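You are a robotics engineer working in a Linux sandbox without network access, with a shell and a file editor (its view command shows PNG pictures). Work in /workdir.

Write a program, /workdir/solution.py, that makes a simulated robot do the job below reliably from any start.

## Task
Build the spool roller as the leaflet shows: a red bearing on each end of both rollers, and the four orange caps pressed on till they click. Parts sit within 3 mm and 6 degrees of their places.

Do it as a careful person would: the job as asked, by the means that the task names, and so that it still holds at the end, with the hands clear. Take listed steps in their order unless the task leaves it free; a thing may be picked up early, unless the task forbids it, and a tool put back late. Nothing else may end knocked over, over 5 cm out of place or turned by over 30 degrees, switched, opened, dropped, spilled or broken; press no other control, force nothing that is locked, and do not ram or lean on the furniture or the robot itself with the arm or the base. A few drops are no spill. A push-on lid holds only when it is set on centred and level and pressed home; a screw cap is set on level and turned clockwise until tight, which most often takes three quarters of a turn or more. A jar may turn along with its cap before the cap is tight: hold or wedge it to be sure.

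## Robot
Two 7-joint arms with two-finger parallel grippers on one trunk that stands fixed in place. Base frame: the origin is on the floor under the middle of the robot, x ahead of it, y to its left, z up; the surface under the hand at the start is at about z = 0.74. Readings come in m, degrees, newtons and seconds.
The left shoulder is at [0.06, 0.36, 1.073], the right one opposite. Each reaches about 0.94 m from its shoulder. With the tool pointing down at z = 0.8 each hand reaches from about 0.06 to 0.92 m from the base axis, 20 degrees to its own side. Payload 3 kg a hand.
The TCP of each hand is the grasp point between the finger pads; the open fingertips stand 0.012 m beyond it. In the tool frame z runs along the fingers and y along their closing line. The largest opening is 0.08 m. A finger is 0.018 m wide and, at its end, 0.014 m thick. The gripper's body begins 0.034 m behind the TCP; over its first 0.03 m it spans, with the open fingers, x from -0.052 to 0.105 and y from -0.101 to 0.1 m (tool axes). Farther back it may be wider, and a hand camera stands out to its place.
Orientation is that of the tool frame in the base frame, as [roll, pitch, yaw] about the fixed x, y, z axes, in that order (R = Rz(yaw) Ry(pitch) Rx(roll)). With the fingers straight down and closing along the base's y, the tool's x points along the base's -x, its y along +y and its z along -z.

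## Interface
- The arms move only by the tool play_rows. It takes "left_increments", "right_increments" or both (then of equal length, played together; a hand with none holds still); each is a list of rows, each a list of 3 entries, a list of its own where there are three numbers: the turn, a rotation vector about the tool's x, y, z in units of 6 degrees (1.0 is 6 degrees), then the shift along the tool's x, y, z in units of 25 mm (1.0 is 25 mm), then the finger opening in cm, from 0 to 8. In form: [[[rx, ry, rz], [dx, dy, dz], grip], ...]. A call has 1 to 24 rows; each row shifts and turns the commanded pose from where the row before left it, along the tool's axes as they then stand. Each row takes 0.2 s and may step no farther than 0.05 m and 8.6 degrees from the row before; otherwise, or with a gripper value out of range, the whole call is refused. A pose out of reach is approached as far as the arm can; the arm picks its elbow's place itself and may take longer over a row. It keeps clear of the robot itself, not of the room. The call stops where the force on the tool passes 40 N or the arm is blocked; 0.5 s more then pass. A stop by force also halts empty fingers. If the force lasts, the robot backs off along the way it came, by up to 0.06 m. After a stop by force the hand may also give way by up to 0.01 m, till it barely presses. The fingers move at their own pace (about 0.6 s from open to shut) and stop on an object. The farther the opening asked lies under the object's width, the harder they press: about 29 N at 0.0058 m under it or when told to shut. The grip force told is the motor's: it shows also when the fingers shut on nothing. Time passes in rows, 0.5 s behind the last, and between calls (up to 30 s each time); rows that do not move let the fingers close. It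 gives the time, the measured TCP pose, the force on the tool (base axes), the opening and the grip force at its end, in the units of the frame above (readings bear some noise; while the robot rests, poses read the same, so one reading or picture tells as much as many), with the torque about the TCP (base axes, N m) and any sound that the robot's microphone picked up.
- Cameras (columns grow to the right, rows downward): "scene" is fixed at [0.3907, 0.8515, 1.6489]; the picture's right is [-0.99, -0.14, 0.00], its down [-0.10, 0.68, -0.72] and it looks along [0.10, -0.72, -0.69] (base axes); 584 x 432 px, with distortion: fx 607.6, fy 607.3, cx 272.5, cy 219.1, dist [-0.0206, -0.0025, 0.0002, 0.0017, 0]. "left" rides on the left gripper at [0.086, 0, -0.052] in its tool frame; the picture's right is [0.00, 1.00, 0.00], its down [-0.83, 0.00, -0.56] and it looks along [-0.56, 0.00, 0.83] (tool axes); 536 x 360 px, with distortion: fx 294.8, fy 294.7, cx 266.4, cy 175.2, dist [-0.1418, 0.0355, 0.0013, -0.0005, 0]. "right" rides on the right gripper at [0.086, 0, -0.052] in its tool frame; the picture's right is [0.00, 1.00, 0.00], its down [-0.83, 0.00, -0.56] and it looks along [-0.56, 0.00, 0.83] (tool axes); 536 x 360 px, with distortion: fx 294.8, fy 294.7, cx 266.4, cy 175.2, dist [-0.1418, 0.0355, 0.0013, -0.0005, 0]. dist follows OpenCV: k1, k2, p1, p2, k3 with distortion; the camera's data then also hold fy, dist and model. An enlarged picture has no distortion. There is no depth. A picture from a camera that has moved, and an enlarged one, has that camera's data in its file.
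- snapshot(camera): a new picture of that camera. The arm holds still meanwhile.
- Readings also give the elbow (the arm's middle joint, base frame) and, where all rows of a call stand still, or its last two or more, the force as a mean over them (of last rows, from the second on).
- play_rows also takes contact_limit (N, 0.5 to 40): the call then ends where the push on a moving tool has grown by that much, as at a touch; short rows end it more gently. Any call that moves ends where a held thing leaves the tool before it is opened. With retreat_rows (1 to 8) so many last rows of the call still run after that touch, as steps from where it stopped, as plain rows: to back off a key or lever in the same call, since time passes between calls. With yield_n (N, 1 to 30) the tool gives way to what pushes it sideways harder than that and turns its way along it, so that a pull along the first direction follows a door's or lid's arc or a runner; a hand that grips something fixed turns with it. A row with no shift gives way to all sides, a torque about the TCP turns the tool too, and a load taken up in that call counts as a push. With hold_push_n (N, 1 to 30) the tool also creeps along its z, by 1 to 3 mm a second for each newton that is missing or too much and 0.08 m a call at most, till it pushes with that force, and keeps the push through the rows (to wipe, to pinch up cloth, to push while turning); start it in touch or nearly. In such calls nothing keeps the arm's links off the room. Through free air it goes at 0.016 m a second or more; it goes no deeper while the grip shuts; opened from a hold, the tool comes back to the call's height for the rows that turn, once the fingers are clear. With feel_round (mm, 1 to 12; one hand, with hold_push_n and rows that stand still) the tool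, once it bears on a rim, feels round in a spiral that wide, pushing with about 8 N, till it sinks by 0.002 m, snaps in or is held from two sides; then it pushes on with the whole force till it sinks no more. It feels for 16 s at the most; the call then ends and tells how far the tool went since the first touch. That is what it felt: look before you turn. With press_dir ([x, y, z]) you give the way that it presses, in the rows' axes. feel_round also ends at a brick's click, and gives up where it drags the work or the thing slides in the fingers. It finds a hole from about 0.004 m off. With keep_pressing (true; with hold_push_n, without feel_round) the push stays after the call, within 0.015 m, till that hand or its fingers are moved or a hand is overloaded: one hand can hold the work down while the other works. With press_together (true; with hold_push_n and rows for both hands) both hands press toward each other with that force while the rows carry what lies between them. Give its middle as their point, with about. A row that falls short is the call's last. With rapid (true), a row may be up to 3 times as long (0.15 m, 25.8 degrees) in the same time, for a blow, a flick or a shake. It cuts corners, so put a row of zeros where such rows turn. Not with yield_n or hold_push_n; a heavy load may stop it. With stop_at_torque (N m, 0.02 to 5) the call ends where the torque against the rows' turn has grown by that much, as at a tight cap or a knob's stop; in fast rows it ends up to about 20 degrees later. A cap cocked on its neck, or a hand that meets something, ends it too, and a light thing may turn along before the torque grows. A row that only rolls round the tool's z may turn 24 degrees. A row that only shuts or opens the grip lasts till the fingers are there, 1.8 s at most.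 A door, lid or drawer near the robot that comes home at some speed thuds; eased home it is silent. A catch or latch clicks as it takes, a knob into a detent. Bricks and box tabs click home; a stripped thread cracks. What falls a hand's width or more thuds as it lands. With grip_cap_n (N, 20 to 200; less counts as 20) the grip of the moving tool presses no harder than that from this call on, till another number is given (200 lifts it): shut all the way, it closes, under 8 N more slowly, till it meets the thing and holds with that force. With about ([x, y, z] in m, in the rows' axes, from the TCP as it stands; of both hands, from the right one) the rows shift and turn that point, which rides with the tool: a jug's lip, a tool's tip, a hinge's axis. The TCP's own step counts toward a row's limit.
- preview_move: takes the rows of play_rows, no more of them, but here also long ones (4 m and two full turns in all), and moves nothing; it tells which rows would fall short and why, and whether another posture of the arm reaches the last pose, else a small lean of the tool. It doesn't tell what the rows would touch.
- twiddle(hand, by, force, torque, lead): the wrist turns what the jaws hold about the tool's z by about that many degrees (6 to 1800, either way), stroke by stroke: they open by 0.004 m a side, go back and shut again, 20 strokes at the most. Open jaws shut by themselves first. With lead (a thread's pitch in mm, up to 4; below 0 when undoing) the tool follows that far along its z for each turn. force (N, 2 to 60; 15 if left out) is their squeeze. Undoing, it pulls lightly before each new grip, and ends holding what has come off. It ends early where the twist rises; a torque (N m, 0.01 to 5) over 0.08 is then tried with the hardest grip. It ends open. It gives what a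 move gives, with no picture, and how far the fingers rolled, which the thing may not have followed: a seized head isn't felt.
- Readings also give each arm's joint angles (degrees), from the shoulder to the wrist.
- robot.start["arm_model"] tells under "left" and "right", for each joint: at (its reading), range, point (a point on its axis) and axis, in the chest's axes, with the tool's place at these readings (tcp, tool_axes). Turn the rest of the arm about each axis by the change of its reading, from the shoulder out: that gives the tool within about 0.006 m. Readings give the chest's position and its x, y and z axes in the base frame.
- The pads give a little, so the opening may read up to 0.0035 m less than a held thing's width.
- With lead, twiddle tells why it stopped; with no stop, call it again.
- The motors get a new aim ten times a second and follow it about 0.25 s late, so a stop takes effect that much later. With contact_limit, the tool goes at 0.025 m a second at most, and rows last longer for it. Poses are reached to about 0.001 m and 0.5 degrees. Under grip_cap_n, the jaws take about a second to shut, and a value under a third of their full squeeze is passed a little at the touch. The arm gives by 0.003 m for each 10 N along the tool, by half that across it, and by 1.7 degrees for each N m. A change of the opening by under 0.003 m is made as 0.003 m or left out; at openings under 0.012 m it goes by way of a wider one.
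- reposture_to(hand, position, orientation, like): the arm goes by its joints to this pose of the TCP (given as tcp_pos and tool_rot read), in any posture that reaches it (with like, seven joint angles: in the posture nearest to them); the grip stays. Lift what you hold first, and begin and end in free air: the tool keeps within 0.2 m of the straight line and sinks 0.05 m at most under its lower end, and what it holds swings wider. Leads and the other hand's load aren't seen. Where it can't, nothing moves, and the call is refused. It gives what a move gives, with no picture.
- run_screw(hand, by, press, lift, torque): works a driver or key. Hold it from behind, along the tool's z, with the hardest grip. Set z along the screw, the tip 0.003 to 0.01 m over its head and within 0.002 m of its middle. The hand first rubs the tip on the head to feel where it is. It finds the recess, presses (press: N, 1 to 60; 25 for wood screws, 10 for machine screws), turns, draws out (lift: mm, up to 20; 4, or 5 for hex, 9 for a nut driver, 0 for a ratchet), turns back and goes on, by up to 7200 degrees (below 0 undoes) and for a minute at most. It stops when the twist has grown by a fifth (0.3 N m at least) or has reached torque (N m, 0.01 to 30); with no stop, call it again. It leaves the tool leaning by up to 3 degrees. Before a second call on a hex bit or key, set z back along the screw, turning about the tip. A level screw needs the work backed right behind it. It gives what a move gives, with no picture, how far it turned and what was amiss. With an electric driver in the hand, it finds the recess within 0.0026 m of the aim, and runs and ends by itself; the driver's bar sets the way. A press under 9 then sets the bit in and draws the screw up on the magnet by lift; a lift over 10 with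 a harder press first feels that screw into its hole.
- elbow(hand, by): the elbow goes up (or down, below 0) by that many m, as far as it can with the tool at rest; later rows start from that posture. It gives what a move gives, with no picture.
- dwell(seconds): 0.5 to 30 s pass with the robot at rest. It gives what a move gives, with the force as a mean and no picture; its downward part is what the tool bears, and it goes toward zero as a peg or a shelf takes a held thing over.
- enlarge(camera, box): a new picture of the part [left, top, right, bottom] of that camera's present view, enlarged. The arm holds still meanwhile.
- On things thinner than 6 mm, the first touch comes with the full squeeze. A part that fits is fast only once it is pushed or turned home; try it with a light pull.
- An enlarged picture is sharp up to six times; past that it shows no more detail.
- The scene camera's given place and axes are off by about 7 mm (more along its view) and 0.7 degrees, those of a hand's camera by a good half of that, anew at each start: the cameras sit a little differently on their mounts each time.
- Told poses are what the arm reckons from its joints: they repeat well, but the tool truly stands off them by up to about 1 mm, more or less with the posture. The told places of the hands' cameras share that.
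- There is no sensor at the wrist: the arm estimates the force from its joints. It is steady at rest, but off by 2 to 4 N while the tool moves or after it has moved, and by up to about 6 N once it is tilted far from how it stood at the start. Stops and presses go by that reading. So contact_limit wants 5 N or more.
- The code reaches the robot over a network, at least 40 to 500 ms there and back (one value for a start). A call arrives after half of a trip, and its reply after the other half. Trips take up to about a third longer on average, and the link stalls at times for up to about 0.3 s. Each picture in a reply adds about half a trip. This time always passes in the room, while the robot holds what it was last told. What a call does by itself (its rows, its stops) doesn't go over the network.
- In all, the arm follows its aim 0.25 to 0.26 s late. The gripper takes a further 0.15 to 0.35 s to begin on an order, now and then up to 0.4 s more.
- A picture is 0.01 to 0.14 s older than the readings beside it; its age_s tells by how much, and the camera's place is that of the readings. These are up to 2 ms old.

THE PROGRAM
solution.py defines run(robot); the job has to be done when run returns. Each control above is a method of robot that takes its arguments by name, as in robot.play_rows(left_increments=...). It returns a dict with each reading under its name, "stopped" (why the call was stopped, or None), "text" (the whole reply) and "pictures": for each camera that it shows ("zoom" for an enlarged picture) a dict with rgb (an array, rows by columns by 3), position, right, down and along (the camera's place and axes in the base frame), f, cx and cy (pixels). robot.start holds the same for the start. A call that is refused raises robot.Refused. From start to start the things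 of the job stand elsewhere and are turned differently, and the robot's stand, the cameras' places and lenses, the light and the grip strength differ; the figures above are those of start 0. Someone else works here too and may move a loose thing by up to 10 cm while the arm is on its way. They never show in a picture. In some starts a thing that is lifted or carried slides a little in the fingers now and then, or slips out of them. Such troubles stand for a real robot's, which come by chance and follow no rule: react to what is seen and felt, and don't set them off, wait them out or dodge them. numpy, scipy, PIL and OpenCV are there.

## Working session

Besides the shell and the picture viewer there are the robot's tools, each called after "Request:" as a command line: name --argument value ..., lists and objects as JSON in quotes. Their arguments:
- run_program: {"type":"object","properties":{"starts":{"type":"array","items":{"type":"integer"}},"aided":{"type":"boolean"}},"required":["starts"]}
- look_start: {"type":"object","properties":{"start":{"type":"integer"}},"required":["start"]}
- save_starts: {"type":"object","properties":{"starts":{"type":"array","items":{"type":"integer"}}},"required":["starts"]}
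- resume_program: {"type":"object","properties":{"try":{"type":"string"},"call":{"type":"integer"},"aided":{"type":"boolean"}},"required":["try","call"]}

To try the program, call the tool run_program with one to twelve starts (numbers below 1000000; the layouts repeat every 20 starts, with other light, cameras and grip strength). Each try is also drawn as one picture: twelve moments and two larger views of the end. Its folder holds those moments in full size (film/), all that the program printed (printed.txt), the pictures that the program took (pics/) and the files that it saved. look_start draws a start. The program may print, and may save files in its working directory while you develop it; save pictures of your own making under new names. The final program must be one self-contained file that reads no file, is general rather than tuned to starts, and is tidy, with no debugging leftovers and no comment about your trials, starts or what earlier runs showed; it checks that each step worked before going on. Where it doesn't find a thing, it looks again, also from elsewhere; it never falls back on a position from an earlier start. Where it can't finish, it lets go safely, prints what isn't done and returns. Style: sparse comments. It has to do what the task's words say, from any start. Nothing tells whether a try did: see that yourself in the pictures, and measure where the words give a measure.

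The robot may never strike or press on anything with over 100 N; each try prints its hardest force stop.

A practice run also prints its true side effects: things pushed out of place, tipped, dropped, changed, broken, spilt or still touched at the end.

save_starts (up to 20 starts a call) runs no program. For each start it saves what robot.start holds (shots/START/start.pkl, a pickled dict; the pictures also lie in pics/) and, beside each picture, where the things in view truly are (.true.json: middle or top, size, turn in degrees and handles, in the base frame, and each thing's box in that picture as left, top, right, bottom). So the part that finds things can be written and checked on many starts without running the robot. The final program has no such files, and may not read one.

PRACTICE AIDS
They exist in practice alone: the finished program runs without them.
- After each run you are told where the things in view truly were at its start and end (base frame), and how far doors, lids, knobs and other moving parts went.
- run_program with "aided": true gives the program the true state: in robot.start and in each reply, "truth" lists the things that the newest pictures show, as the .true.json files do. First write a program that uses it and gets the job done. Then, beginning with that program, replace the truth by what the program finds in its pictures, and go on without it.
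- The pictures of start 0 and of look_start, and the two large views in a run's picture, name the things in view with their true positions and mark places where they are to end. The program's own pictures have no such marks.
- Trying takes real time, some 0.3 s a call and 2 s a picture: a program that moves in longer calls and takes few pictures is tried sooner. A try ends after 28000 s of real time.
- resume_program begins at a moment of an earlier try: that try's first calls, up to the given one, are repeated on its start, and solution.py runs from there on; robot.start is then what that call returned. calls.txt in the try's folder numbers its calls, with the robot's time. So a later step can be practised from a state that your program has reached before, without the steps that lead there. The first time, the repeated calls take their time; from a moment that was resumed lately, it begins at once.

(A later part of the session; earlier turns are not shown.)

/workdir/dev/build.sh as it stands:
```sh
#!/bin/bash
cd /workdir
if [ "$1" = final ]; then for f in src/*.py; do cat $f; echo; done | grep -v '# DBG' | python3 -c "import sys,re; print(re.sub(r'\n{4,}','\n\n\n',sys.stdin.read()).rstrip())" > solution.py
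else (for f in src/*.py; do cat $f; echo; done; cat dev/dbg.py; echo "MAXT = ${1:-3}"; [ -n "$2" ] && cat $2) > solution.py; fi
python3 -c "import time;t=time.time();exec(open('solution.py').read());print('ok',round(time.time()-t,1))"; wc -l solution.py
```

```bash
cd /workdir && cat src/d_job.py | head -420
```

```text
# ---------------------------------------------------------------- grasps, in the part's axes

FLIPS = (np.eye(4), turn('z', 180))
ACROSS = turn('z', 90) @ DOWN
# Ways to set a part down, with their costs: upright, or near enough to its side to fall onto it.
FACES = {Roller: [(np.eye(4), 0)],
         Bearing: [(turn('x', lean), abs(lean) / 30) for lean in (0, -90, 90, -60, 60)],
         Cap: [(np.eye(4), 0)] + [(turn('x', 90 * s + lean) @ turn('z', roll), (abs(lean) + abs(roll)) / 12)
                                  for s in SIDES for lean in (0, -15, 15, -30, 30, -47, 47)
                                  for roll in (0, -20, 20, -35, 35)]}


class Grasp:
    def __init__(self, tool, width, opening, cost, then='put in'):
        self.tool, self.width, self.opening, self.cost, self.then = tool, width, opening, cost, then


def roller_grasps():
    for flip, spin, along, pitch in itertools.product(FLIPS, range(-36, 37, 6), (0, -8, 8), (0, 12)):
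        tool = flip @ shift(y=along) @ turn('y', spin) @ ACROSS @ turn('y', pitch) @ shift(z=-4)
        yield Grasp(tool, 20, 32, abs(spin) / 12 + abs(along) / 4 + pitch / 6)


def bearing_grasps():
    spins = (0, 5, -5, 10, -10, 15, -15, 20, -20)
    for flip, spin, along, depth, opening in itertools.product(FLIPS, spins, (4, 7, 0), (9, 7.5), (38, 33)):
        tool = flip @ turn('y', spin) @ ACROSS @ shift(x=along, z=-depth)
        yield Grasp(tool, 26, opening, abs(spin) / 10 + abs(along - 4) / 4 + (9 - depth) / 2 + (38 - opening) / 5)
    for face, spin, depth, opening in itertools.product((90, -90), range(0, 360, 15), (9.4, 11.5), (38, 33)):
        tool = turn('y', spin) @ turn('x', face) @ ACROSS @ shift(z=-depth)
        yield Grasp(tool, 26, opening, 3 + 4 * (depth - 9.4) + (38 - opening) / 5, 'pass over')
    for flip, spin, pitch, depth in itertools.product(FLIPS, range(0, 360, 15), (-60, -45, -25, 25, 45, 60), (7, 10)):
        tool = flip @ turn('y', spin) @ ACROSS @ turn('y', pitch) @ shift(z=-depth)
        yield Grasp(tool, 26, 34, 6 + depth + abs(pitch) / 20, 'lay down')


def cap_grasps():
    """From the top to place it, by the feet to pass it on, or in any way to lay it down elsewhere."""
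    for flip, opening in itertools.product(FLIPS, (59, 55)):
        narrow = (59 - opening) / 4
        yield Grasp(flip @ shift(z=19.5) @ ACROSS, 48, opening, narrow)
        for depth, lean in itertools.product((7.7, 10), (0, -12)):
            tool = flip @ shift(z=-4 + lean / 10) @ turn('x', 90) @ ACROSS @ turn('y', lean) @ shift(z=-depth)
            yield Grasp(tool, 48, opening, 1 + narrow + (depth - 7.7) / 2 - lean / 6, 'pass over')
    lines = [((0, 0, 6.4), np.eye(4), 48), ((0, 0, 13), turn('z', 90), 12.6)]
    lines += [((16 * s, 0, 6.4), turn(axis, 90), width) for s in SIDES for axis, width in (('y', 24.8), ('z', 12.6))]
    ups, costs = np.array([face[2, :3] for face, _ in FACES[Cap]]), np.array([cost for _, cost in FACES[Cap]])
    floors = (np.concatenate(CAP) @ ups.T).min(0)
    skin = np.concatenate([surface(solid, 1.5) for solid in CAP[:2] + CAP[4:]])
    for (centre, axes, width), angle, depth, offset in itertools.product(
            lines, range(0, 360, 15), (2, 5, 8, 11, 13, 15, 17), (0, -4, 4, -8, 8)):
        tool = shift(*centre) @ axes @ turn('x', angle) @ ACROSS @ shift(x=offset, z=-depth)
        x, y, z = apply(inv(tool), skin).T
        bite = 2 * np.count_nonzero((abs(x) < 8) & (-6 < z) & (z < 11) & (y > width / 2 - 0.5))
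        steepness = -ups @ tool[:3, 2]
        for flip in FLIPS if bite > 40 else ():
            lowest = (apply(tool @ flip, np.concatenate(gripper_blocks(width + 12))) @ ups.T).min(0)
            fits = (steepness > 0.66) & (lowest > floors + 2)
            if fits.any():
                cost = 8 + 200 / bite + (costs + 8 * (1 - steepness))[fits].min() / 2
                yield Grasp(tool @ flip, width, width + 10, cost, 'lay down')


GRASPS = {Roller: list(roller_grasps()), Bearing: list(bearing_grasps()), Cap: list(cap_grasps())}
TAKE_OVER = {Bearing: Grasp(ACROSS @ turn('y', -7) @ shift(x=6, z=-9.5), 26, 38, 0), Cap: GRASPS[Cap][0]}


def lean_of(T):
    return np.degrees(np.arccos(np.clip(-T[2, 2], -1, 1)))


def on_frame(part):
    return bool((abs(np.concatenate(part.body)[:, :2]) < (62, 70)).all(1).any())


def alike(A, B):
    return distance(A, B) < 25 and np.linalg.norm(between(A, B)[3:]) < 14


def tightness(terrain, tool, opening):
    """A cost for the lack of room around the open gripper and its way in; None where it does not fit."""
    points = gripper_points(opening)
    points = apply(tool, np.concatenate([points, points - (0, 0, 12)]))
    if terrain.clearance(points, 1) < 0.2:
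        return None
    return sum(cost for margin, cost in ((1, 4), (2, 6), (4, 1.5)) if terrain.clearance(points, margin) < 1)


# ---------------------------------------------------------------- the job

class Slot(Part):
    def __init__(self, model, x, y):
        super().__init__(model, shift(x * AXLE_X, y * SEAT_Y, AXLE_Z))
        self.x, self.y, self.filled, self.clicked, self.pushes = x, y, False, False, 0

    def holds(self, part):
        """Whether the part is so nearly in place that a push will do the rest."""
        if self.clicked:
            return self.gap(part) < 15
        x, y, z = part.place[:3, 3] - self.place[:3, 3]
        square = abs(part.place[1, 1]) > 0.97 and part.place[2, 2] > 0.97
        outward = 20 if self.model is Bearing else 5
        return part.model is self.model and square and abs(x) < 4 and abs(z) < 4 and -5 < y * (self.y or 1) < outward


class Job:
    def __init__(self, robot):
        self.arms = {1: Arm(robot, 'left', 1), -1: Arm(robot, 'right', -1)}
        self.slots = [Slot(Roller, x, 0) for x in SIDES] + [Slot(m, x, y) for m in (Bearing, Cap) for x, y in CORNERS]
        self.loose, self.failed_grasps, self.stale, self.parked = [], [], set(SIDES), set()
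        self.located, self.lost, self.bare, self.astray = False, True, None, set()

    def built(self):
        return bodies(slot for slot in self.slots if slot.filled)

    def terrain(self, without=None):
        if self.located:
            return Terrain(self.built() + bodies(p for p in self.loose if p is not without), self.bare)

    def park(self, arm, anew=False):
        if arm not in self.parked:
            home = inv(arm.kit) @ shift(400, 560 * arm.side, 1020) @ turn('z', -45 * arm.side) @ DOWN
            if arm.follow(arm.route(home, self.terrain()), rest=2):
                raise Trouble(f'the {arm.name} arm was stopped on its way')
            if anew or arm.flipped or abs(arm.joints[0]) > 75 or distance(arm.tool, home) > 5:
                arm.reposture(home)
            self.parked.add(arm)

    def unflip(self):
        for arm in self.arms.values():
            if arm.flipped:
                self.park(arm)

    def travel(self, arm, goal):
        self.park(self.arms[-arm.side])
        self.unflip()
        self.parked.discard(arm)
        arm.go(*arm.route(goal, self.terrain()))

    def visit(self, arm, target, reach, heading, pitch):
        self.travel(arm, viewpoint(target, reach, heading, pitch))

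    # ------------------------------------------------------------ looking

    def locate(self):
        for side, x, y in ((1, 500, 0), (-1, 500, -120), (1, 500, 200), (-1, 620, 0), (1, 400, 0)):
            arm = self.arms[side]
            for each in self.arms.values():
                each.kit = np.eye(4)
            self.located = False
            self.visit(arm, (x, y, TABLE_HEIGHT), 430, 0, 20)
            view = arm.look()
            score, kit = spot_frame(view)
            log('frame', score, kit[:3, 3]); keep('spot', view)  # DBG
            if score < 0.45:
                continue
            for each in self.arms.values():
                each.kit = kit
            self.located, self.bare = True, np.full(Terrain.SIZE[1], LEAFLET_X)
            if self.calibrate(arm) and self.calibrate(self.arms[-side]):
                self.lost = False
                return
        raise Trouble('the frame was not found')

    def calibrate(self, arm):
        arm.opening = 80
        self.visit(arm, (0, 0, 0), 220, 0, 5)
        views = [arm.look(), *self.survey_views(arm, 0)]
        share = calibrate(arm, views)
        log(arm.name, 'cal', share, between(np.eye(4), arm.mount), arm.kit[:3, 3])  # DBG
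        if share < 0.6:
            return False
        arm.gains = board_gains(views[-1])
        for view in views:
            view.images.clear()
        self.bare = np.maximum(self.bare, bare_table(views))
        log('bare', self.bare[500:1101:50])  # DBG
        self.take_stock(arm, views[1:])
        return True

    def survey_views(self, arm, attempt):
        s, arm.opening = arm.side, 80
        stations = [(((-20, 215 * s, 0), 290, -90 * s, 0), ((-20, 170 * s, 0), 330, 0, 22)),
                    (((-30, 90 * s, 0), 270, -130 * s, 0), ((-30, 110 * s, 0), 280, -40 * s, 0)),
                    (((-30, 330 * s, 0), 330, -60 * s, 5), ((-30, 300 * s, 0), 330, 30 * s, 0))][attempt]
        self.visit(arm, (0, 15 * s, 0), 200, (-90, -55, -125)[attempt] * s, 5)
        views = [arm.look()]
        for station in stations:
            self.visit(arm, *station)
            views.append(arm.look_sharp())
        return views

    def empty_slots(self, model):
        return [slot for slot in self.slots if slot.model is model and not slot.filled]

    def take_stock(self, arm, views, afresh=True):
        keep('survey', *views)  # DBG
        if afresh:
            self.loose = [p for p in self.loose if p.middle[1] * arm.side < 0]
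        for model, lookalikes, nearest in ((Roller, [LABEL], -150), (Bearing, [], -200), (Cap, STOPS, -200)):
            def wanted(p):
                return nearest < p[0] < 165 and -15 < p[1] * arm.side < 520

            if self.empty_slots(model):
                for part in search(model, views, lookalikes + self.built(), wanted, model in self.astray):
                    self.loose = [p for p in self.loose if p.model is not model or p.gap(part) > 12] + [part]
                    log(arm.name, 'sees', model.name, part.middle, 'tilt', np.degrees(np.arccos(min(1, abs(part.place[2, 1])))).round(), off_truth(arm, part))  # DBG
        self.stale.discard(arm.side)

    def find(self, model):
        needed = len(self.empty_slots(model)) if self.stale else 1
        for side in list(self.stale):
            self.take_stock(self.arms[side], self.survey_views(self.arms[side], 0))
        for attempt, side in itertools.product(range(3), SIDES):
            if sum(p.model is model for p in self.loose) >= needed:
                break
            self.astray.add(model)
            self.take_stock(self.arms[side], self.survey_views(self.arms[side], attempt), attempt == 0)
        parts = [p for p in self.loose if p.model is model]
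        if not parts:
            raise Trouble(f'no {model.name} was found')
        return parts

    def recheck(self, arm, part):
        """A last look from right above the part, since it may have been moved."""
        model = part.model
        view = arm.look(part.middle, 3 * model.size + 40)
        hidden = STOPS + bodies(p for p in self.loose if p is not part and p.model is model)
        T, share = fit(model, part.place, [view], (6, 3, 1.5, 1), (4, 4, 0.1, 2, 2, 8), hidden)
        score = agreement(model, T, [view], [evidence(model, view, hidden)])
        log(arm.name, 'recheck', between(part.place, T), round(share, 2), round(score, 2)); keep('recheck', view, model=model, T=T)  # DBG
        if share < 0.4 or score < model.least:
            self.stale.add(arm.side)
            raise Trouble(f'a {model.name} is no longer where it was')
        part.place = settled(model, T)
        log('   truth', off_truth(arm, part))  # DBG

    def gauge_load(self, arm):
        """Measures how the part sits in the fingers, as it may have slid."""
        model, tool = arm.load.model, arm.tool
        expected = tool @ arm.load.place
        view = arm.look(apply(expected, model.middle), {Roller: 200, Bearing: 60, Cap: 85}[model])
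        spread = (5, 0.5, 5, 1, 12, 1)
        T, share = fit(model, expected, [view], (3, 1.5, 1.5, 0.8), spread, axes=tool)
        if share < 0.7:
            pivot = tool @ shift(z=6)
            starts = [pivot @ nudge([x, 0, z, 0, pitch, 0]) @ inv(pivot) @ expected
                      for x, z, pitch in itertools.product((-6, 0, 6), (-3, 3, 9), range(-45, 46, 15))]
            fits = [fit(model, start, [view], (4, 2, 0.8), spread, axes=tool) for start in starts]
            T, share = max([(T, share + 0.1)] + fits, key=lambda f: f[1])
        log(arm.name, 'in hand', between(pose(tool[:3, :3], expected[:3, 3]), pose(T[:3, :3] @ expected[:3, :3].T @ tool[:3, :3], T[:3, 3])), round(share, 2)); keep('hand', view, model=model, T=T)  # DBG
        if share < 0.4:
            raise Trouble(f'the {model.name} in the {arm.name} hand cannot be made out')
        arm.load.place = inv(tool) @ T
        if model is not Cap:
            arm.load.place = spun(arm.load.place, (0, 0, -1))

    def gauge_frame(self, arm):
        """The frame's pose as this camera sees it from here, for the frame has play and the arm its errors."""
        view = arm.look()
        hidden = self.built() + bodies(self.loose) + arm.carried
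        frame, share = fit(Frame, np.eye(4), [view], (4, 2, 1, 0.8), (2, 2, 0.4, 0.01, 0.01, 1), hidden)
        log(arm.name, 'frame', between(np.eye(4), frame)[[0, 1, 2, 5]], round(share, 2)); keep('frame', view, model=Frame, T=frame)  # DBG
        if share < 0.4:
            self.lost = True
            raise Trouble('the frame cannot be made out')
        return frame

    def offset(self, arm, slot, frame):
        """How far the part at a slot is from its seat, or None if there is none."""
        model, seat = slot.model, frame @ slot.place
        view = arm.look(seat[:3, 3], 3 * model.size + 40)
        hidden = STOPS + bodies(s for s in self.slots if s.filled and s.model is model and s is not slot) + arm.carried
        spread = {Roller: (2, 3, 0.4, 1, 0.01, 1), Bearing: (0.3, 8, 0.2, 1, 0.01, 1), Cap: (1, 0.5, 3, 2, 3, 2)}[model]
        T, share = fit(model, seat, [view], (6, 3, 1.5, 1), spread, hidden)
        log(arm.name, 'offset', model.name, between(seat, T), round(share, 2)); keep('offset', view, model=model, T=T)  # DBG
        return between(seat, T) if share > 0.35 else None

    # ------------------------------------------------------------ picking up

    def plan(self, parts):
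        """The cheapest grasp of any of the parts that has room and that an arm can reach."""
        self.unflip()
        options = []
        for part in parts:
            terrain = self.terrain(without=part)
            for grasp in GRASPS[part.model]:
                tool = part.place @ grasp.tool
                tight = tightness(terrain, tool, grasp.opening) if tool[2, 2] < -0.7 else None
                if tight is None:
                    continue
                doubt = sum(2 + 3 * alike(T, tool) for T in self.failed_grasps if distance(T, tool) < 40)
                doubt -= 20 * on_frame(part)
                for arm in self.arms.values():
                    twist, across = arm.strain(tool), max(0, -tool[1, 3] * arm.side)
                    cost = (grasp.cost + tight + doubt + lean_of(tool) / 15 + (twist / 100) ** 2 + across / 30
                            + 0.5 * (arm in self.parked))
                    if twist < 170:
                        options.append((cost, arm, part, grasp))
        terrain, refused = self.terrain(), []
        for cost, arm, part, grasp in sorted(options, key=lambda o: o[0]):
            tool = part.place @ grasp.tool
            if len(refused) > 25 or any(a is arm and alike(T, tool) for a, T in refused):
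                continue
            if arm.reaches(arm.route(tool @ shift(z=-45), terrain) + [tool]):
                log('plan', arm.name, part.model.name, part.middle, 'cost', round(cost, 1), grasp.cost, 'lean', round(lean_of(tool)), 'twist', round(arm.twist(tool)[0]))  # DBG
                return cost, arm, part, grasp
            refused.append((arm, tool))
        return None

    def pick(self, arm, part, grasp):
        arm.opening = grasp.opening
        self.travel(arm, part.place @ grasp.tool @ shift(z=-45))
        self.failed_grasps.append(part.place @ grasp.tool)
        self.recheck(arm, part)
        tool = part.place @ grasp.tool
        if self.terrain(without=part).clearance(apply(tool, gripper_points(grasp.opening)), 0) < 0:
            self.failed_grasps.pop()
            return False
        arm.go(tool @ shift(z=-28))
        arm.touch(tool, 8)
        log(arm.name, 'at grasp', between(tool, arm.tool))  # DBG
        if distance(tool, arm.tool) > 2.7:
            raise Trouble(f'the {arm.name} hand does not get around a {part.model.name}')
        arm.grip(part.model, part.place, grasp.width)
        self.loose.remove(part)
        self.astray.discard(part.model)
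        arm.go(raised(tool, 20))
        self.failed_grasps.pop()
        return True

    def fetch(self, model):
        """Picks up a part of this kind, after moving aside any cap that is in the way."""
        for _ in range(6):
            parts = self.find(model)
            plan = self.plan(parts)
            if plan is None or (model is not Cap and plan[0] > 8):
                caps = [c for c in self.loose if c.model is Cap and any(0 < c.gap(p) < model.size + 42 for p in parts)]
                plan = self.plan(caps) or plan
            if plan is None:
                self.astray.add(model)
                raise Trouble(f'no {model.name} can be grasped')
            _, arm, part, grasp = plan
            if self.pick(arm, part, grasp):
                if part.model is model:
                    return arm, grasp
                self.lay_down(arm, arm.side)
        raise Trouble(f'no {model.name} could be picked up')

    def lay_down(self, arm, side):
        """Puts the load on a free part of the board."""
        self.park(self.arms[-arm.side])
        self.unflip()
        self.parked.discard(arm)
        self.stale.add(side)
        load, terrain = arm.load, self.terrain()
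        corners = np.concatenate(load.model.body)
        faces, hold = FACES[load.model], load.place if load.model is Cap else spun(load.place, (0, 0, -1))
        options = []
        for x, y, yaw, (face, cost) in itertools.product((-85, -50, 45), (130, 190, 250), range(0, 360, 45), faces):
            place = shift(x, y * side) @ turn('z', yaw) @ face @ shift(*-np.array(load.model.middle))
            place = raised(place, 0.5 - apply(place, corners)[:, 2].min())
            tool = place @ inv(hold)
            if tool[2, 2] < -0.6 and terrain.clearance(apply(tool, gripper_points(arm.width + 12)), 3) > 0.3:
                room = sum(terrain.clearance(apply(place, corners), margin) < 0 for margin in (8, 16, 25))
                if room < 3:
                    feet = apply(pose(place[:3, :3]), (0, 0, -1))[1] * side
                    options.append((cost + 3 * room + lean_of(tool) / 20 + (arm.strain(tool) / 90) ** 2 - feet
                                    + distance(tool, arm.tool) / 150, place, tool))
        for _, place, tool in sorted(options, key=lambda o: o[0])[:15]:
            path = arm.route(raised(tool, 12), terrain)
            if arm.reaches(path + [tool]):
                log(arm.name, 'lay down', place[:3, 3], 'lean', lean_of(tool))  # DBG
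                arm.go(*path)
                return arm.put_down(raised(tool, -1))
        arm.put_down(raised(arm.tool, TABLE_Z - arm.tool[2, 3]))

    # ------------------------------------------------------------ passing over

    def offer(self, giver, taker, grasp):
        """Holds the load out at a slant and brings the other hand near. Gives the pose in which to take it."""
        load, terrain = giver.load, self.terrain()
        holds = [load.place] if load.model is Cap else [spun(load.place, (0, s, 0)) for s in SIDES]
        near = np.clip(440 - giver.kit[0, 3], -70, 10)
        for x, y in ((near, 190), (near + 30, 190), (near, 0), (near - 40, 190), (near + 50, 0), (near, 100)):
            places = [shift(x, y * giver.side) @ turn('x', 45 * giver.side) @ flip for flip in FLIPS]
            give = min((P @ inv(H) for P in places for H in holds), key=lambda T: lean_of(T) + giver.strain(T) / 10)
            take = max((P @ grasp.tool for P in places), key=lambda T: T[1, 0] * taker.side)
            points = np.concatenate([apply(give, giver.points), apply(take, taker.points)])
            give, take = (raised(T, 14 - terrain.clearance(points, 10)) for T in (give, take))
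            giving = giver.route(give, terrain)
            taking = taker.route(shift(y=70 * taker.side) @ take @ shift(z=-45), terrain) + [take @ shift(z=-35)]
            if giver.reaches(giving):
                giver.go(*giving)
                if taker.reaches(taking + [take]):
                    log('pass at', x, y, giver.joints)  # DBG
                    self.parked.discard(taker)
                    taker.go(*taking)
                    return take
        raise Trouble(f'there is no place to pass a {load.model.name}')

    def pass_over(self, giver):
        """Turns a part that was lying on its side upright by passing it to the other hand, which it gives."""
        taker, model = self.arms[-giver.side], giver.load.model
        grasp = TAKE_OVER[model]
        taker.opening = grasp.opening
        take = self.offer(giver, taker, grasp)
        self.gauge_load(giver)
        place = giver.tool @ giver.load.place
        if model is Bearing:
            place = spun(place, -take[:3, 2])
        take = min((place @ flip @ grasp.tool for flip in FLIPS), key=lambda T: abs(between(T, take)[5]))
        if np.linalg.norm(between(taker.tool, take)[3:]) > 25:
            raise Trouble(f'the {model.name} has turned in the fingers')
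        for _ in range(5 if model is Cap else 2):
            if min(grippers_apart(giver.tool, giver.width, take, w) for w in (grasp.width, grasp.opening)) > 0.8:
                break
            take = take @ shift(z=-1)
        else:
            raise Trouble(f'the {model.name} leaves no room for the other hand')
```

View /workdir/runs/037_start1005/film.png

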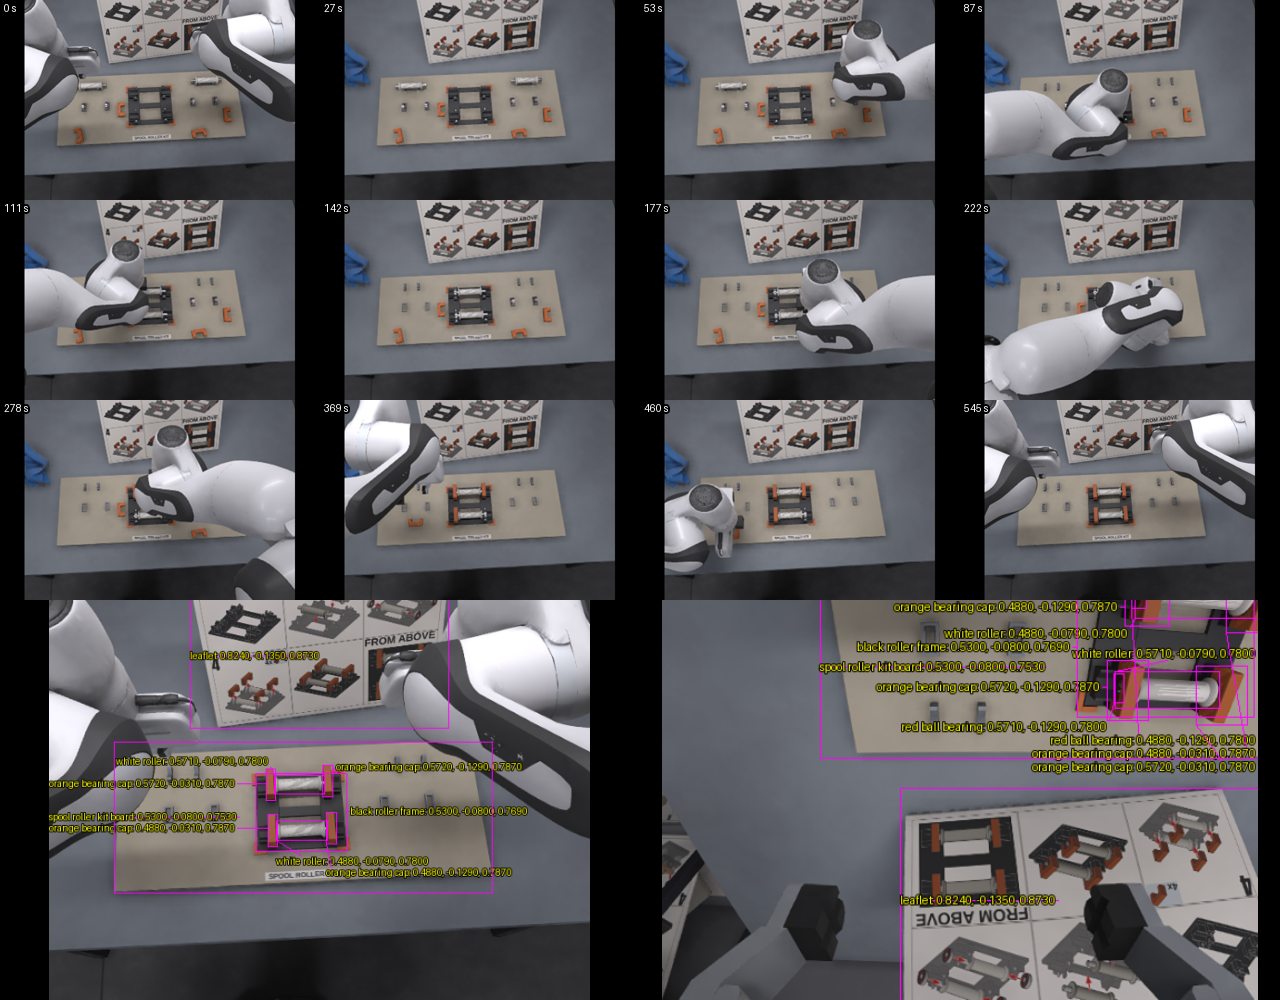

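```bash
cd /workdir && sed -n 420,700p src/d_job.py; dev/build.sh 8; cat dev/dbg.py
```

```text
            raise Trouble(f'the {model.name} leaves no room for the other hand')
        taker.go(take @ shift(z=-18))
        if taker.touch(take, 8) > 2.5:
            raise Trouble(f'the hands met before the {model.name} was reached')
        taker.grip(model, place, grasp.width)
        giver.jaws(grasp.width + (14 if model is Cap else 5))
        aside = 3 if model is Cap else 0
        back = giver.tool @ shift(x=aside, z=-24)
        giver.follow([giver.tool @ shift(x=aside, z=-3), back], 6, rest=1)
        giver.follow([shift(y=60 * giver.side, z=60) @ back])
        self.park(giver)
        return taker

    # ------------------------------------------------------------ putting in

    def line_up(self, arm, slot, outward=0):
        """Hovers over a slot and gives the tool's pose that would put the load there, and the frame's pose."""
        def goal(frame):
            seat = frame @ shift(y=outward * slot.y) @ slot.place
            return min((seat @ flip @ inv(arm.load.place) for flip in FLIPS), key=arm.strain)

        self.travel(arm, raised(goal(np.eye(4)), 45))
        frame = self.gauge_frame(arm)
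        self.gauge_load(arm)
        if lean_of(goal(frame)) > 30:
            raise Trouble(f'the {slot.model.name} has turned in the fingers')
        return goal(frame), frame

    def hover(self, slot):
        arm = self.arms[slot.y or 1]
        self.travel(arm, shift(slot.x * AXLE_X, slot.y * 55, 90) @ turn('z', -90 * arm.side) @ DOWN)
        return arm, self.gauge_frame(arm)

    def put_roller(self, arm, slot):
        for along in (0, 1.3, -1.3, 0, 0.7, -0.7, 2.2, -2.2):
            if along == 0:
                centred, frame = self.line_up(arm, slot)
            goal = shift(y=along) @ centred
            arm.go(raised(goal, 25))
            short = arm.touch(raised(goal, -2), 6) - 2
            log(arm.name, 'roller short', short, between(goal, arm.tool))  # DBG
            if short < 6:
                break
            arm.go(raised(arm.tool, 10))
        else:
            raise Trouble('the roller does not go into its notches')
        arm.jaws(32)
        arm.go(raised(goal, 50))
        self.check_roller(slot, arm, frame)

    def check_roller(self, slot, arm, frame):
        error = self.offset(arm, slot, frame)
        if error is None or abs(error[:3]).max() > 3.5:
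            raise Trouble('the roller is not in its notches')

    def put_bearing(self, arm, slot):
        for _ in range(3):
            goal, frame = self.line_up(arm, slot, 15.5)
            arm.go(raised(goal, 22))
            short = arm.touch(raised(goal, 0.2), 7)
            log(arm.name, 'bearing short', short, between(goal, arm.tool))  # DBG
            if short <= 2.5:
                break
            arm.go(raised(goal, 30))
        else:
            raise Trouble('the bearing does not go into its trough')
        arm.touch(shift(y=-7 * slot.y, z=0.2) @ goal, 8, 3)
        arm.jaws(38)
        self.push_bearing(slot, arm, frame)

    def push_bearing(self, slot, arm, frame):
        """Pushes on the bearing's outer face with the sides of both fingers, the shaft between them."""
        def at(y, z):
            return frame @ shift(slot.x * AXLE_X, slot.y * y, z) @ turn('z', -90 * slot.y) @ DOWN

        for height in (36.8, 37.5, 38.2):
            if distance(arm.tool, at(60, height)) > 15 or abs(between(arm.tool, at(60, height))[3:]).max() > 8:
                arm.opening = 38
                self.travel(arm, at(86, 60))
            arm.go(at(86, height))
            arm.jaws(13)
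            arm.touch(at(55, height), 10, 4)
            log(arm.name, 'push', arm.tool[:3, 3], arm.force)  # DBG
            back = shift(y=8 * slot.y) @ arm.tool
            arm.go(back, raised(back, 43))
            error = self.offset(arm, slot, frame)
            if error is not None and error[1] * slot.y < 1.2:
                return
        raise Trouble('the bearing is not home')

    def put_cap(self, arm, slot):
        arm.heard = ''
        for attempt in range(4):
            goal, frame = self.line_up(arm, slot)
            if attempt == 0 and arm.side == slot.y:
                self.check_bearing(slot, arm, frame)
            arm.go(raised(goal, 12))
            short = arm.touch(raised(goal, -1), 7, 3) - 1
            log(arm.name, 'cap short', short, between(goal, arm.tool))  # DBG
            if 3 < short < 9:
                arm.feel_round()
                short = arm.tool[2, 3] - goal[2, 3]
                log(arm.name, 'felt', short, between(goal, arm.tool))  # DBG
            # A cap that is on its pins must not be pulled up, as the frame would come with it.
            if short <= 3.5:
                break
            arm.go(raised(arm.tool, 10))
        else:
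            raise Trouble('the cap does not go onto its pins')
        arm.jaws(60)
        arm.go(raised(arm.tool, 22))
        self.press_cap(slot, arm, frame)

    def check_bearing(self, cap_slot, arm, frame):
        slot = next(s for s in self.slots if s.model is Bearing and (s.x, s.y) == (cap_slot.x, cap_slot.y))
        error = self.offset(arm, slot, frame)
        if error is None or error[1] * slot.y > 1.8:
            slot.filled = False
            raise Trouble('a bearing has left its seat')

    def press_cap(self, slot, arm, frame):
        top = min((frame @ slot.place @ shift(z=CAP_TOP + 12) @ flip @ ACROSS for flip in FLIPS), key=arm.strain)
        arm.opening = 20
        arm.go(raised(top, 9))
        for force in (33, 38):
            arm.touch(raised(top, -20), force, 3)
            log(arm.name, 'press', arm.tool[2, 3] - top[2, 3], arm.force, arm.heard)  # DBG
            arm.go(raised(top, 9))
            slot.clicked |= 'snap' in arm.heard or 'click' in arm.heard
            if slot.clicked:
                break
        arm.heard = ''
        arm.go(raised(top, 40))
        error = self.offset(arm, slot, frame)
        if error is None or error[2] > (2.5 if slot.clicked else 0.5):
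            raise Trouble('the cap has not clicked home')

    # ------------------------------------------------------------ the whole

    def fill_next(self):
        model = next(slot.model for slot in self.slots if not slot.filled)
        empty = self.empty_slots(model)
        for slot, part in itertools.product(empty, self.find(model)):
            if slot.holds(part) and (slot.pushes < 2 or model is Cap):
                slot.pushes += 1
                self.loose.remove(part)
                finish = {Roller: self.check_roller, Bearing: self.push_bearing, Cap: self.press_cap}[model]
                finish(slot, *self.hover(slot))
                break
        else:
            arm, grasp = self.fetch(model)
            if grasp.then == 'lay down':
                return self.lay_down(arm, arm.side)
            if grasp.then == 'pass over':
                arm = self.pass_over(arm)
            slot = max(empty, key=lambda s: (s.y * arm.side, min([50] + [s.gap(p) for p in self.loose])))
            if model is Bearing and slot.y != arm.side:
                return self.lay_down(arm, slot.y)
            slot.pushes = 0
            {Roller: self.put_roller, Bearing: self.put_bearing, Cap: self.put_cap}[model](arm, slot)
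        slot.filled = True
        log('=== filled', model.name, slot.x, slot.y)  # DBG

    def inspect(self):
        """A last look at the caps, which lock the other parts in."""
        for arm in sorted(self.arms.values(), key=lambda arm: arm in self.parked):
            arm.opening = 80
            self.visit(arm, (0, 30 * arm.side, 30), 150, -90 * arm.side, 10)
            frame = self.gauge_frame(arm)
            for slot in self.slots:
                if slot.model is Cap and slot.y == arm.side:
                    error = self.offset(arm, slot, frame)
                    slot.filled = error is not None and abs(error[:3]).max() < 3.5
        if not all(slot.filled for slot in self.slots):
            raise Trouble('a cap is out of place')

    def recover(self):
        """Backs the hands away, empties them, untangles the arms and forgets where the loose parts were."""
        self.stale = set(SIDES)
        for arm in sorted(self.arms.values(), key=lambda arm: arm.load is not None):
            if self.located and arm not in self.parked and (arm.tool[2, 3] < 70 or lean_of(arm.tool) > 35):
                arm.follow([arm.tool @ shift(z=-40)], 8, rest=1)
        for arm in self.arms.values():
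            if arm.load:
                self.lay_down(arm, arm.side)
        for arm in self.arms.values():
            self.park(arm, anew=True)

    def build(self):
        best, setbacks, troubled = 0, 0, False
        while setbacks < 12:
            try:
                if troubled:
                    self.recover()
                troubled = False
                if self.lost:
                    self.locate()
                if all(slot.filled for slot in self.slots):
                    return self.inspect()
                self.fill_next()
            except Trouble as trouble:
                print(f'Starting a step over: {trouble}.')
                troubles()  # DBG
                troubled, setbacks = True, setbacks + 1
            done = sum(slot.filled for slot in self.slots)
            best, setbacks = max(best, done), 0 if done > best else setbacks + 1
        raise Trouble('the work makes no headway')

    def withdraw(self):
        for arm in self.arms.values():
            if arm.load:
                arm.put_down(raised(arm.tool, TABLE_Z - arm.tool[2, 3]))
            self.park(arm)
        for arm in self.arms.values():
            arm.opening = 80
            arm.go(*arm.route(inv(arm.kit) @ arm.home, None))


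def run(robot):
    job = Job(robot)
    for step in (job.build, job.recover, job.withdraw):
        try:
            step()
        except (Trouble, robot.Refused) as trouble:
            print(f'Giving up: {trouble}.')
    missing = [slot.model.name for slot in job.slots if not slot.filled]
    print('Not done: ' + ', '.join(missing) if missing else 'The spool roller is built.')
ok 1.4
1503 solution.py

# ---- debugging
import pickle
np.set_printoptions(precision=2, suppress=True, linewidth=170)
_n = [0, 0]; _truth = []; _log = []
def log(*a):
    _log.append(' '.join(str(round(float(x), 2)) if isinstance(x, (float, np.floating)) else str(x) for x in a))
    open('log.txt', 'a').write(_log[-1] + '\n')
def troubles():
    import traceback; log('TROUBLE', traceback.format_exc().splitlines()[-1]); _n[1] += 1
    if _n[1] > MAXT: raise Trouble('too many')
def note_truth(r):
    t = r.get('truth') or []
    _truth[:] = [q for q in _truth if all(np.linalg.norm(np.subtract(q['centre'], u['centre'])) > 0.01 for u in t)][-30:] + list(t)
def off_truth(arm, part):
    key = {'cap': 'orange', 'bearing': 'red', 'roller': 'white'}[part.model.name]
    c = [apply(arm.kit, part.middle) - 1000 * np.array(q['centre']) for q in _truth if key in q['name']]
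    return min(c, key=np.linalg.norm).round(1) if c else ''
def keep(tag, *views, model=None, T=None):
    _n[0] += 1
    out = [dict(rgb=cv2.imencode('.png', v.rgb.astype(np.uint8))[1], f=v.f, centre=v.centre, reading=v.reading, width=v.width, kit=v.arm.kit, mount=v.arm.mount, gains=v.arm.gains, side=v.arm.side) for v in views]
    pickle.dump((out, model and model.__name__, T), open(f'v{_n[0]:03d}_{tag}.pkl', 'wb'))
MAXT = 3
```

Request:
run_program --starts '[1005,1006,1003]'

```text
start 1005: the program ran to its end; ended at 479 s after 317 calls; force stops 0; side effects: none; picture: runs/038_start1005/film.png
truly, at the start (base frame, m): white roller middle [0.61, 0.125, 0.771], turned -178.0 degrees; white roller middle [0.61, -0.285, 0.771], turned -178.0 degrees; red ball bearing middle [0.535, 0.07, 0.765], turned 180.0 degrees; red ball bearing middle [0.535, 0.15, 0.765], turned 180.0 degrees; red ball bearing middle [0.535, -0.23, 0.765], turned 180.0 degrees; red ball bearing middle [0.535, -0.31, 0.765], turned 180.0 degrees; orange bearing cap middle [0.519, 0.021, 0.758], turned 89.0 degrees; orange bearing cap middle [0.434, 0.166, 0.758], turned -76.0 degrees; orange bearing cap middle [0.422, -0.24, 0.758], turned 6.0 degrees; orange bearing cap middle [0.481, -0.345, 0.758], turned 85.0 degrees; black roller frame middle [0.53, -0.08, 0.769], turned -90.0 degrees; spool roller kit board middle [0.53, -0.08, 0.753], turned -90.0 degrees; leaflet middle [0.824, -0.135, 0.873], turned -84.0 degrees; blue cloth middle [0.714, 0.365, 0.763], its own corners [[0.637, 0.389, 0.741], [0.644, 0.276, 0.747], [0.791, 0.399, 0.741], [0.698, 0.427, 0.758]], 21% lying open
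truly, at the end (base frame, m): white roller middle [0.488, -0.079, 0.78], turned 0.0 degrees; white roller middle [0.572, -0.079, 0.78], turned 0.0 degrees; red ball bearing middle [0.488, -0.031, 0.78], turned -1.0 degrees; red ball bearing middle [0.572, -0.031, 0.78], turned -1.0 degrees; red ball bearing middle [0.572, -0.129, 0.78], turned 174.0 degrees; red ball bearing middle [0.488, -0.13, 0.78], turned 170.0 degrees; orange bearing cap middle [0.488, -0.129, 0.787], turned 90.0 degrees; orange bearing cap middle [0.572, -0.13, 0.787], turned 90.0 degrees; orange bearing cap middle [0.488, -0.031, 0.787], turned -90.0 degrees; orange bearing cap middle [0.572, -0.031, 0.787], turned -90.0 degrees; black roller frame middle [0.53, -0.08, 0.769], turned -90.0 degrees; spool roller kit board middle [0.53, -0.08, 0.753], turned -90.0 degrees; leaflet middle [0.824, -0.135, 0.873], turned -84.0 degrees; blue cloth middle [0.714, 0.365, 0.763], its own corners [[0.637, 0.389, 0.741], [0.644, 0.276, 0.747], [0.791, 0.399, 0.741], [0.698, 0.427, 0.758]], 21% lying open
The spool roller is built.

start 1006: the program ran to its end; ended at 682 s after 408 calls; force stops 1, the hardest at 40 N; side effects: none; picture: runs/038_start1006/film.png
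truly, at the start (base frame, m): white roller middle [0.66, 0.175, 0.771], turned -179.0 degrees; white roller middle [0.66, -0.235, 0.771], turned -179.0 degrees; red ball bearing middle [0.585, 0.12, 0.765], turned 179.0 degrees; red ball bearing middle [0.585, 0.2, 0.765], turned 179.0 degrees; red ball bearing middle [0.585, -0.18, 0.765], turned 179.0 degrees; red ball bearing middle [0.585, -0.26, 0.765], turned 179.0 degrees; orange bearing cap middle [0.462, 0.074, 0.758], turned 129.0 degrees; orange bearing cap middle [0.444, 0.264, 0.755], turned -180.0 degrees; orange bearing cap middle [0.5, -0.195, 0.758], turned 176.0 degrees; orange bearing cap middle [0.623, -0.276, 0.758], turned 177.0 degrees; black roller frame middle [0.58, -0.03, 0.769], turned -90.0 degrees; spool roller kit board middle [0.58, -0.03, 0.753], turned -90.0 degrees; leaflet middle [0.88, -0.067, 0.873], turned -93.0 degrees; blue cloth middle [0.764, 0.415, 0.763], its own corners [[0.687, 0.439, 0.741], [0.694, 0.326, 0.747], [0.841, 0.449, 0.741], [0.748, 0.477, 0.758]], 21% lying open
truly, at the end (base frame, m): white roller middle [0.538, -0.03, 0.78], turned 0.0 degrees; white roller middle [0.622, -0.029, 0.78], turned 0.0 degrees; red ball bearing middle [0.538, 0.019, 0.78], turned 0.0 degrees; red ball bearing middle [0.622, 0.019, 0.78], turned 168.0 degrees; red ball bearing middle [0.622, -0.079, 0.78], turned 175.0 degrees; red ball bearing middle [0.538, -0.08, 0.78], turned -180.0 degrees; orange bearing cap middle [0.622, -0.08, 0.787], turned 90.0 degrees; orange bearing cap middle [0.538, -0.08, 0.787], turned 90.0 degrees; orange bearing cap middle [0.538, 0.019, 0.787], turned 90.0 degrees; orange bearing cap middle [0.622, 0.019, 0.787], turned -90.0 degrees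; black roller frame middle [0.58, -0.03, 0.769], turned -90.0 degrees; spool roller kit board middle [0.58, -0.03, 0.753], turned -90.0 degrees; leaflet middle [0.88, -0.067, 0.873], turned -93.0 degrees; blue cloth middle [0.764, 0.415, 0.763], its own corners [[0.687, 0.439, 0.741], [0.694, 0.326, 0.747], [0.841, 0.449, 0.741], [0.748, 0.477, 0.758]], 21% lying open
Starting a step over: a cap slipped out of the right hand.
The spool roller is built.

start 1003: the program ran to its end; ended at 727 s after 452 calls; force stops 2, the hardest at 42 N; side effects: none; picture: runs/038_start1003/film.png
truly, at the start (base frame, m): white roller middle [0.51, 0.125, 0.771], turned -177.0 degrees; white roller middle [0.51, -0.285, 0.771], turned -177.0 degrees; red ball bearing middle [0.435, 0.07, 0.765], turned -179.0 degrees; red ball bearing middle [0.435, 0.15, 0.765], turned -179.0 degrees; red ball bearing middle [0.435, -0.23, 0.765], turned -179.0 degrees; red ball bearing middle [0.435, -0.31, 0.765], turned -179.0 degrees; orange bearing cap middle [0.309, 0.083, 0.758], turned 171.0 degrees; orange bearing cap middle [0.435, 0.181, 0.758], turned 82.0 degrees; orange bearing cap middle [0.28, -0.239, 0.752], turned 142.0 degrees; orange bearing cap middle [0.324, -0.314, 0.758], turned 121.0 degrees; blue cloth middle [0.614, 0.365, 0.763], its own corners [[0.537, 0.388, 0.741], [0.544, 0.276, 0.747], [0.691, 0.399, 0.741], [0.598, 0.426, 0.758]], 21% lying open; leaflet middle [0.722, 0.007, 0.873], turned -82.0 degrees; black roller frame middle [0.43, -0.08, 0.769], turned -90.0 degrees; spool roller kit board middle [0.43, -0.08, 0.753], turned -90.0 degrees
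truly, at the end (base frame, m): white roller middle [0.389, -0.082, 0.78], turned -180.0 degrees; white roller middle [0.473, -0.08, 0.78], turned 0.0 degrees; red ball bearing middle [0.473, -0.13, 0.78], turned 177.0 degrees; red ball bearing middle [0.389, -0.13, 0.78], turned 177.0 degrees; orange bearing cap middle [0.473, -0.13, 0.787], turned 90.0 degrees; orange bearing cap middle [0.389, -0.13, 0.787], turned 90.0 degrees; orange bearing cap middle [0.389, -0.031, 0.787], turned -90.0 degrees; orange bearing cap middle [0.473, -0.031, 0.787], turned -90.0 degrees; blue cloth middle [0.614, 0.365, 0.763], its own corners [[0.537, 0.388, 0.741], [0.544, 0.276, 0.747], [0.691, 0.399, 0.741], [0.598, 0.426, 0.758]], 21% lying open; leaflet middle [0.722, 0.007, 0.873], turned -82.0 degrees; black roller frame middle [0.431, -0.081, 0.769], turned -90.0 degrees; spool roller kit board middle [0.43, -0.08, 0.753], turned -90.0 degrees
Starting a step over: a cap slipped out of the left hand.
Starting a step over: the cap has turned in the fingers.
Starting a step over: the left arm was stopped on its way.
The spool roller is built.
```

```bash
cd /workdir && grep -n reposture runs/037_start1005/calls.txt runs/037_start1006/calls.txt; ls runs/037_start1005/pics | head -8; ls runs/037_start1005/pics | wc -l; grep -n "stop \|TROUBLE" runs/038_start1003/log.txt runs/038_start1006/log.txt | grep -v "stop None" | cut -c1-330
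```

```text
runs/037_start1005/calls.txt:281:281 410.8 s reposture_to
runs/037_start1005/calls.txt:288:288 423.9 s reposture_to
runs/037_start1005/calls.txt:360:360 538.9 s reposture_to
runs/037_start1006/calls.txt:185:185 287.2 s reposture_to
runs/037_start1006/calls.txt:224:224 355.6 s reposture_to
runs/037_start1006/calls.txt:226:226 361.9 s reposture_to
runs/037_start1006/calls.txt:333:333 556.6 s reposture_to
runs/037_start1006/calls.txt:366:366 608.4 s reposture_to
runs/037_start1006/calls.txt:439:439 740.5 s reposture_to
000_left.json
000_left.png
000_right.json
000_right.png
000_scene.json
000_scene.png
004_zoom.json
004_zoom.png
216
runs/038_start1003/log.txt:106:left heard snap stop stopped in row 9 (left hand): the force on the tool changed by as much as was asked; the commanded pose now lies on the row's line, as far along as th f [-0.1  0.   1.4] t 258.1
runs/038_start1003/log.txt:115:left heard None stop stopped in row 16 (left hand): the held thing left the tool; the commanded pose is now the measured one f [-0.2  0.5  0.4] t 277.7
runs/038_start1003/log.txt:116:TROUBLE <run_path>.Trouble: a cap slipped out of the left hand
runs/038_start1003/log.txt:132:TROUBLE <run_path>.Trouble: the cap has turned in the fingers
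runs/038_start1003/log.txt:154:right heard None stop stopped in row 2 (right hand): it sank and bears again, or is held from two sides; the commanded pose is now the measured one f [-0.4  1.2  2.7] t 453.1
runs/038_start1003/log.txt:156:right heard snap stop stopped in row 8 (right hand): the force on the tool changed by as much as was asked; the commanded pose now lies on the row's line, as far along as t f [0.7 0.5 2.3] t 459.3
runs/038_start1003/log.txt:172:right heard None stop stopped in row 2 (right hand): it sank and bears again, or is held from two sides; the commanded pose is now the measured one f [0.  0.7 1.7] t 522.7
runs/038_start1003/log.txt:174:right heard snap stop stopped in row 8 (right hand): the force on the tool changed by as much as was asked; the commanded pose now lies on the row's line, as far along as t f [ 2.4 -0.8  3.8] t 528.7
runs/038_start1003/log.txt:194:left heard None stop stopped in row 2 (left hand): the force on the tool passed its limit at 42 N (the readings are from after the stop); the commanded pose is now the mea f [-1.8  3.1  5.8] t 592.8
runs/038_start1003/log.txt:195:TROUBLE <run_path>.Trouble: the left arm was stopped on its way
runs/038_start1003/log.txt:199:right heard None stop stopped in row 2 (right hand): the force on the tool passed its limit at 40 N (the readings are from after the stop); the commanded pose is now the me f [ 0.1  2.1 -0.1] t 613.5
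runs/038_start1003/log.txt:217:left heard snap stop stopped in row 7 (left hand): the force on the tool changed by as much as was asked; the commanded pose now lies on the row's line, as far along as th f [-0.8 -0.8 -0.2] t 701.0
runs/038_start1006/log.txt:100:right heard None stop stopped in row 17 (right hand): the force on the tool passed its limit at 40 N (the readings are from after the stop); the commanded pose is now the m f [-1.   0.5  2.1] t 241.5
runs/038_start1006/log.txt:101:TROUBLE <run_path>.Trouble: a cap slipped out of the right hand
runs/038_start1006/log.txt:138:left heard snap stop stopped in row 9 (left hand): the force on the tool changed by as much as was asked; the commanded pose now lies on the row's line, as far along as th f [ 2.7 -2.4  1.1] t 361.6
runs/038_start1006/log.txt:155:right heard snap stop stopped in row 9 (right hand): the force on the tool changed by as much as was asked; the commanded pose now lies on the row's line, as far along as t f [-3.1 -0.8  5.7] t 413.5
runs/038_start1006/log.txt:182:right heard None stop stopped in row 2 (right hand): it sank and bears again, or is held from two sides; the commanded pose is now the measured one f [-0.9  1.2  1.6] t 519.2
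runs/038_start1006/log.txt:184:right heard snap stop stopped in row 9 (right hand): the force on the tool changed by as much as was asked; the commanded pose now lies on the row's line, as far along as t f [ 0.2 -0.9  1.8] t 525.6
runs/038_start1006/log.txt:209:left heard None stop stopped in row 2 (left hand): it sank and bears again, or is held from two sides; the commanded pose is now the measured one f [-0.6 -1.5  0.7] t 639.9
runs/038_start1006/log.txt:211:left heard snap stop stopped in row 9 (left hand): the force on the tool changed by as much as was asked; the commanded pose now lies on the row's line, as far along as th f [-0.4 -0.7  1.5] t 646.7
```

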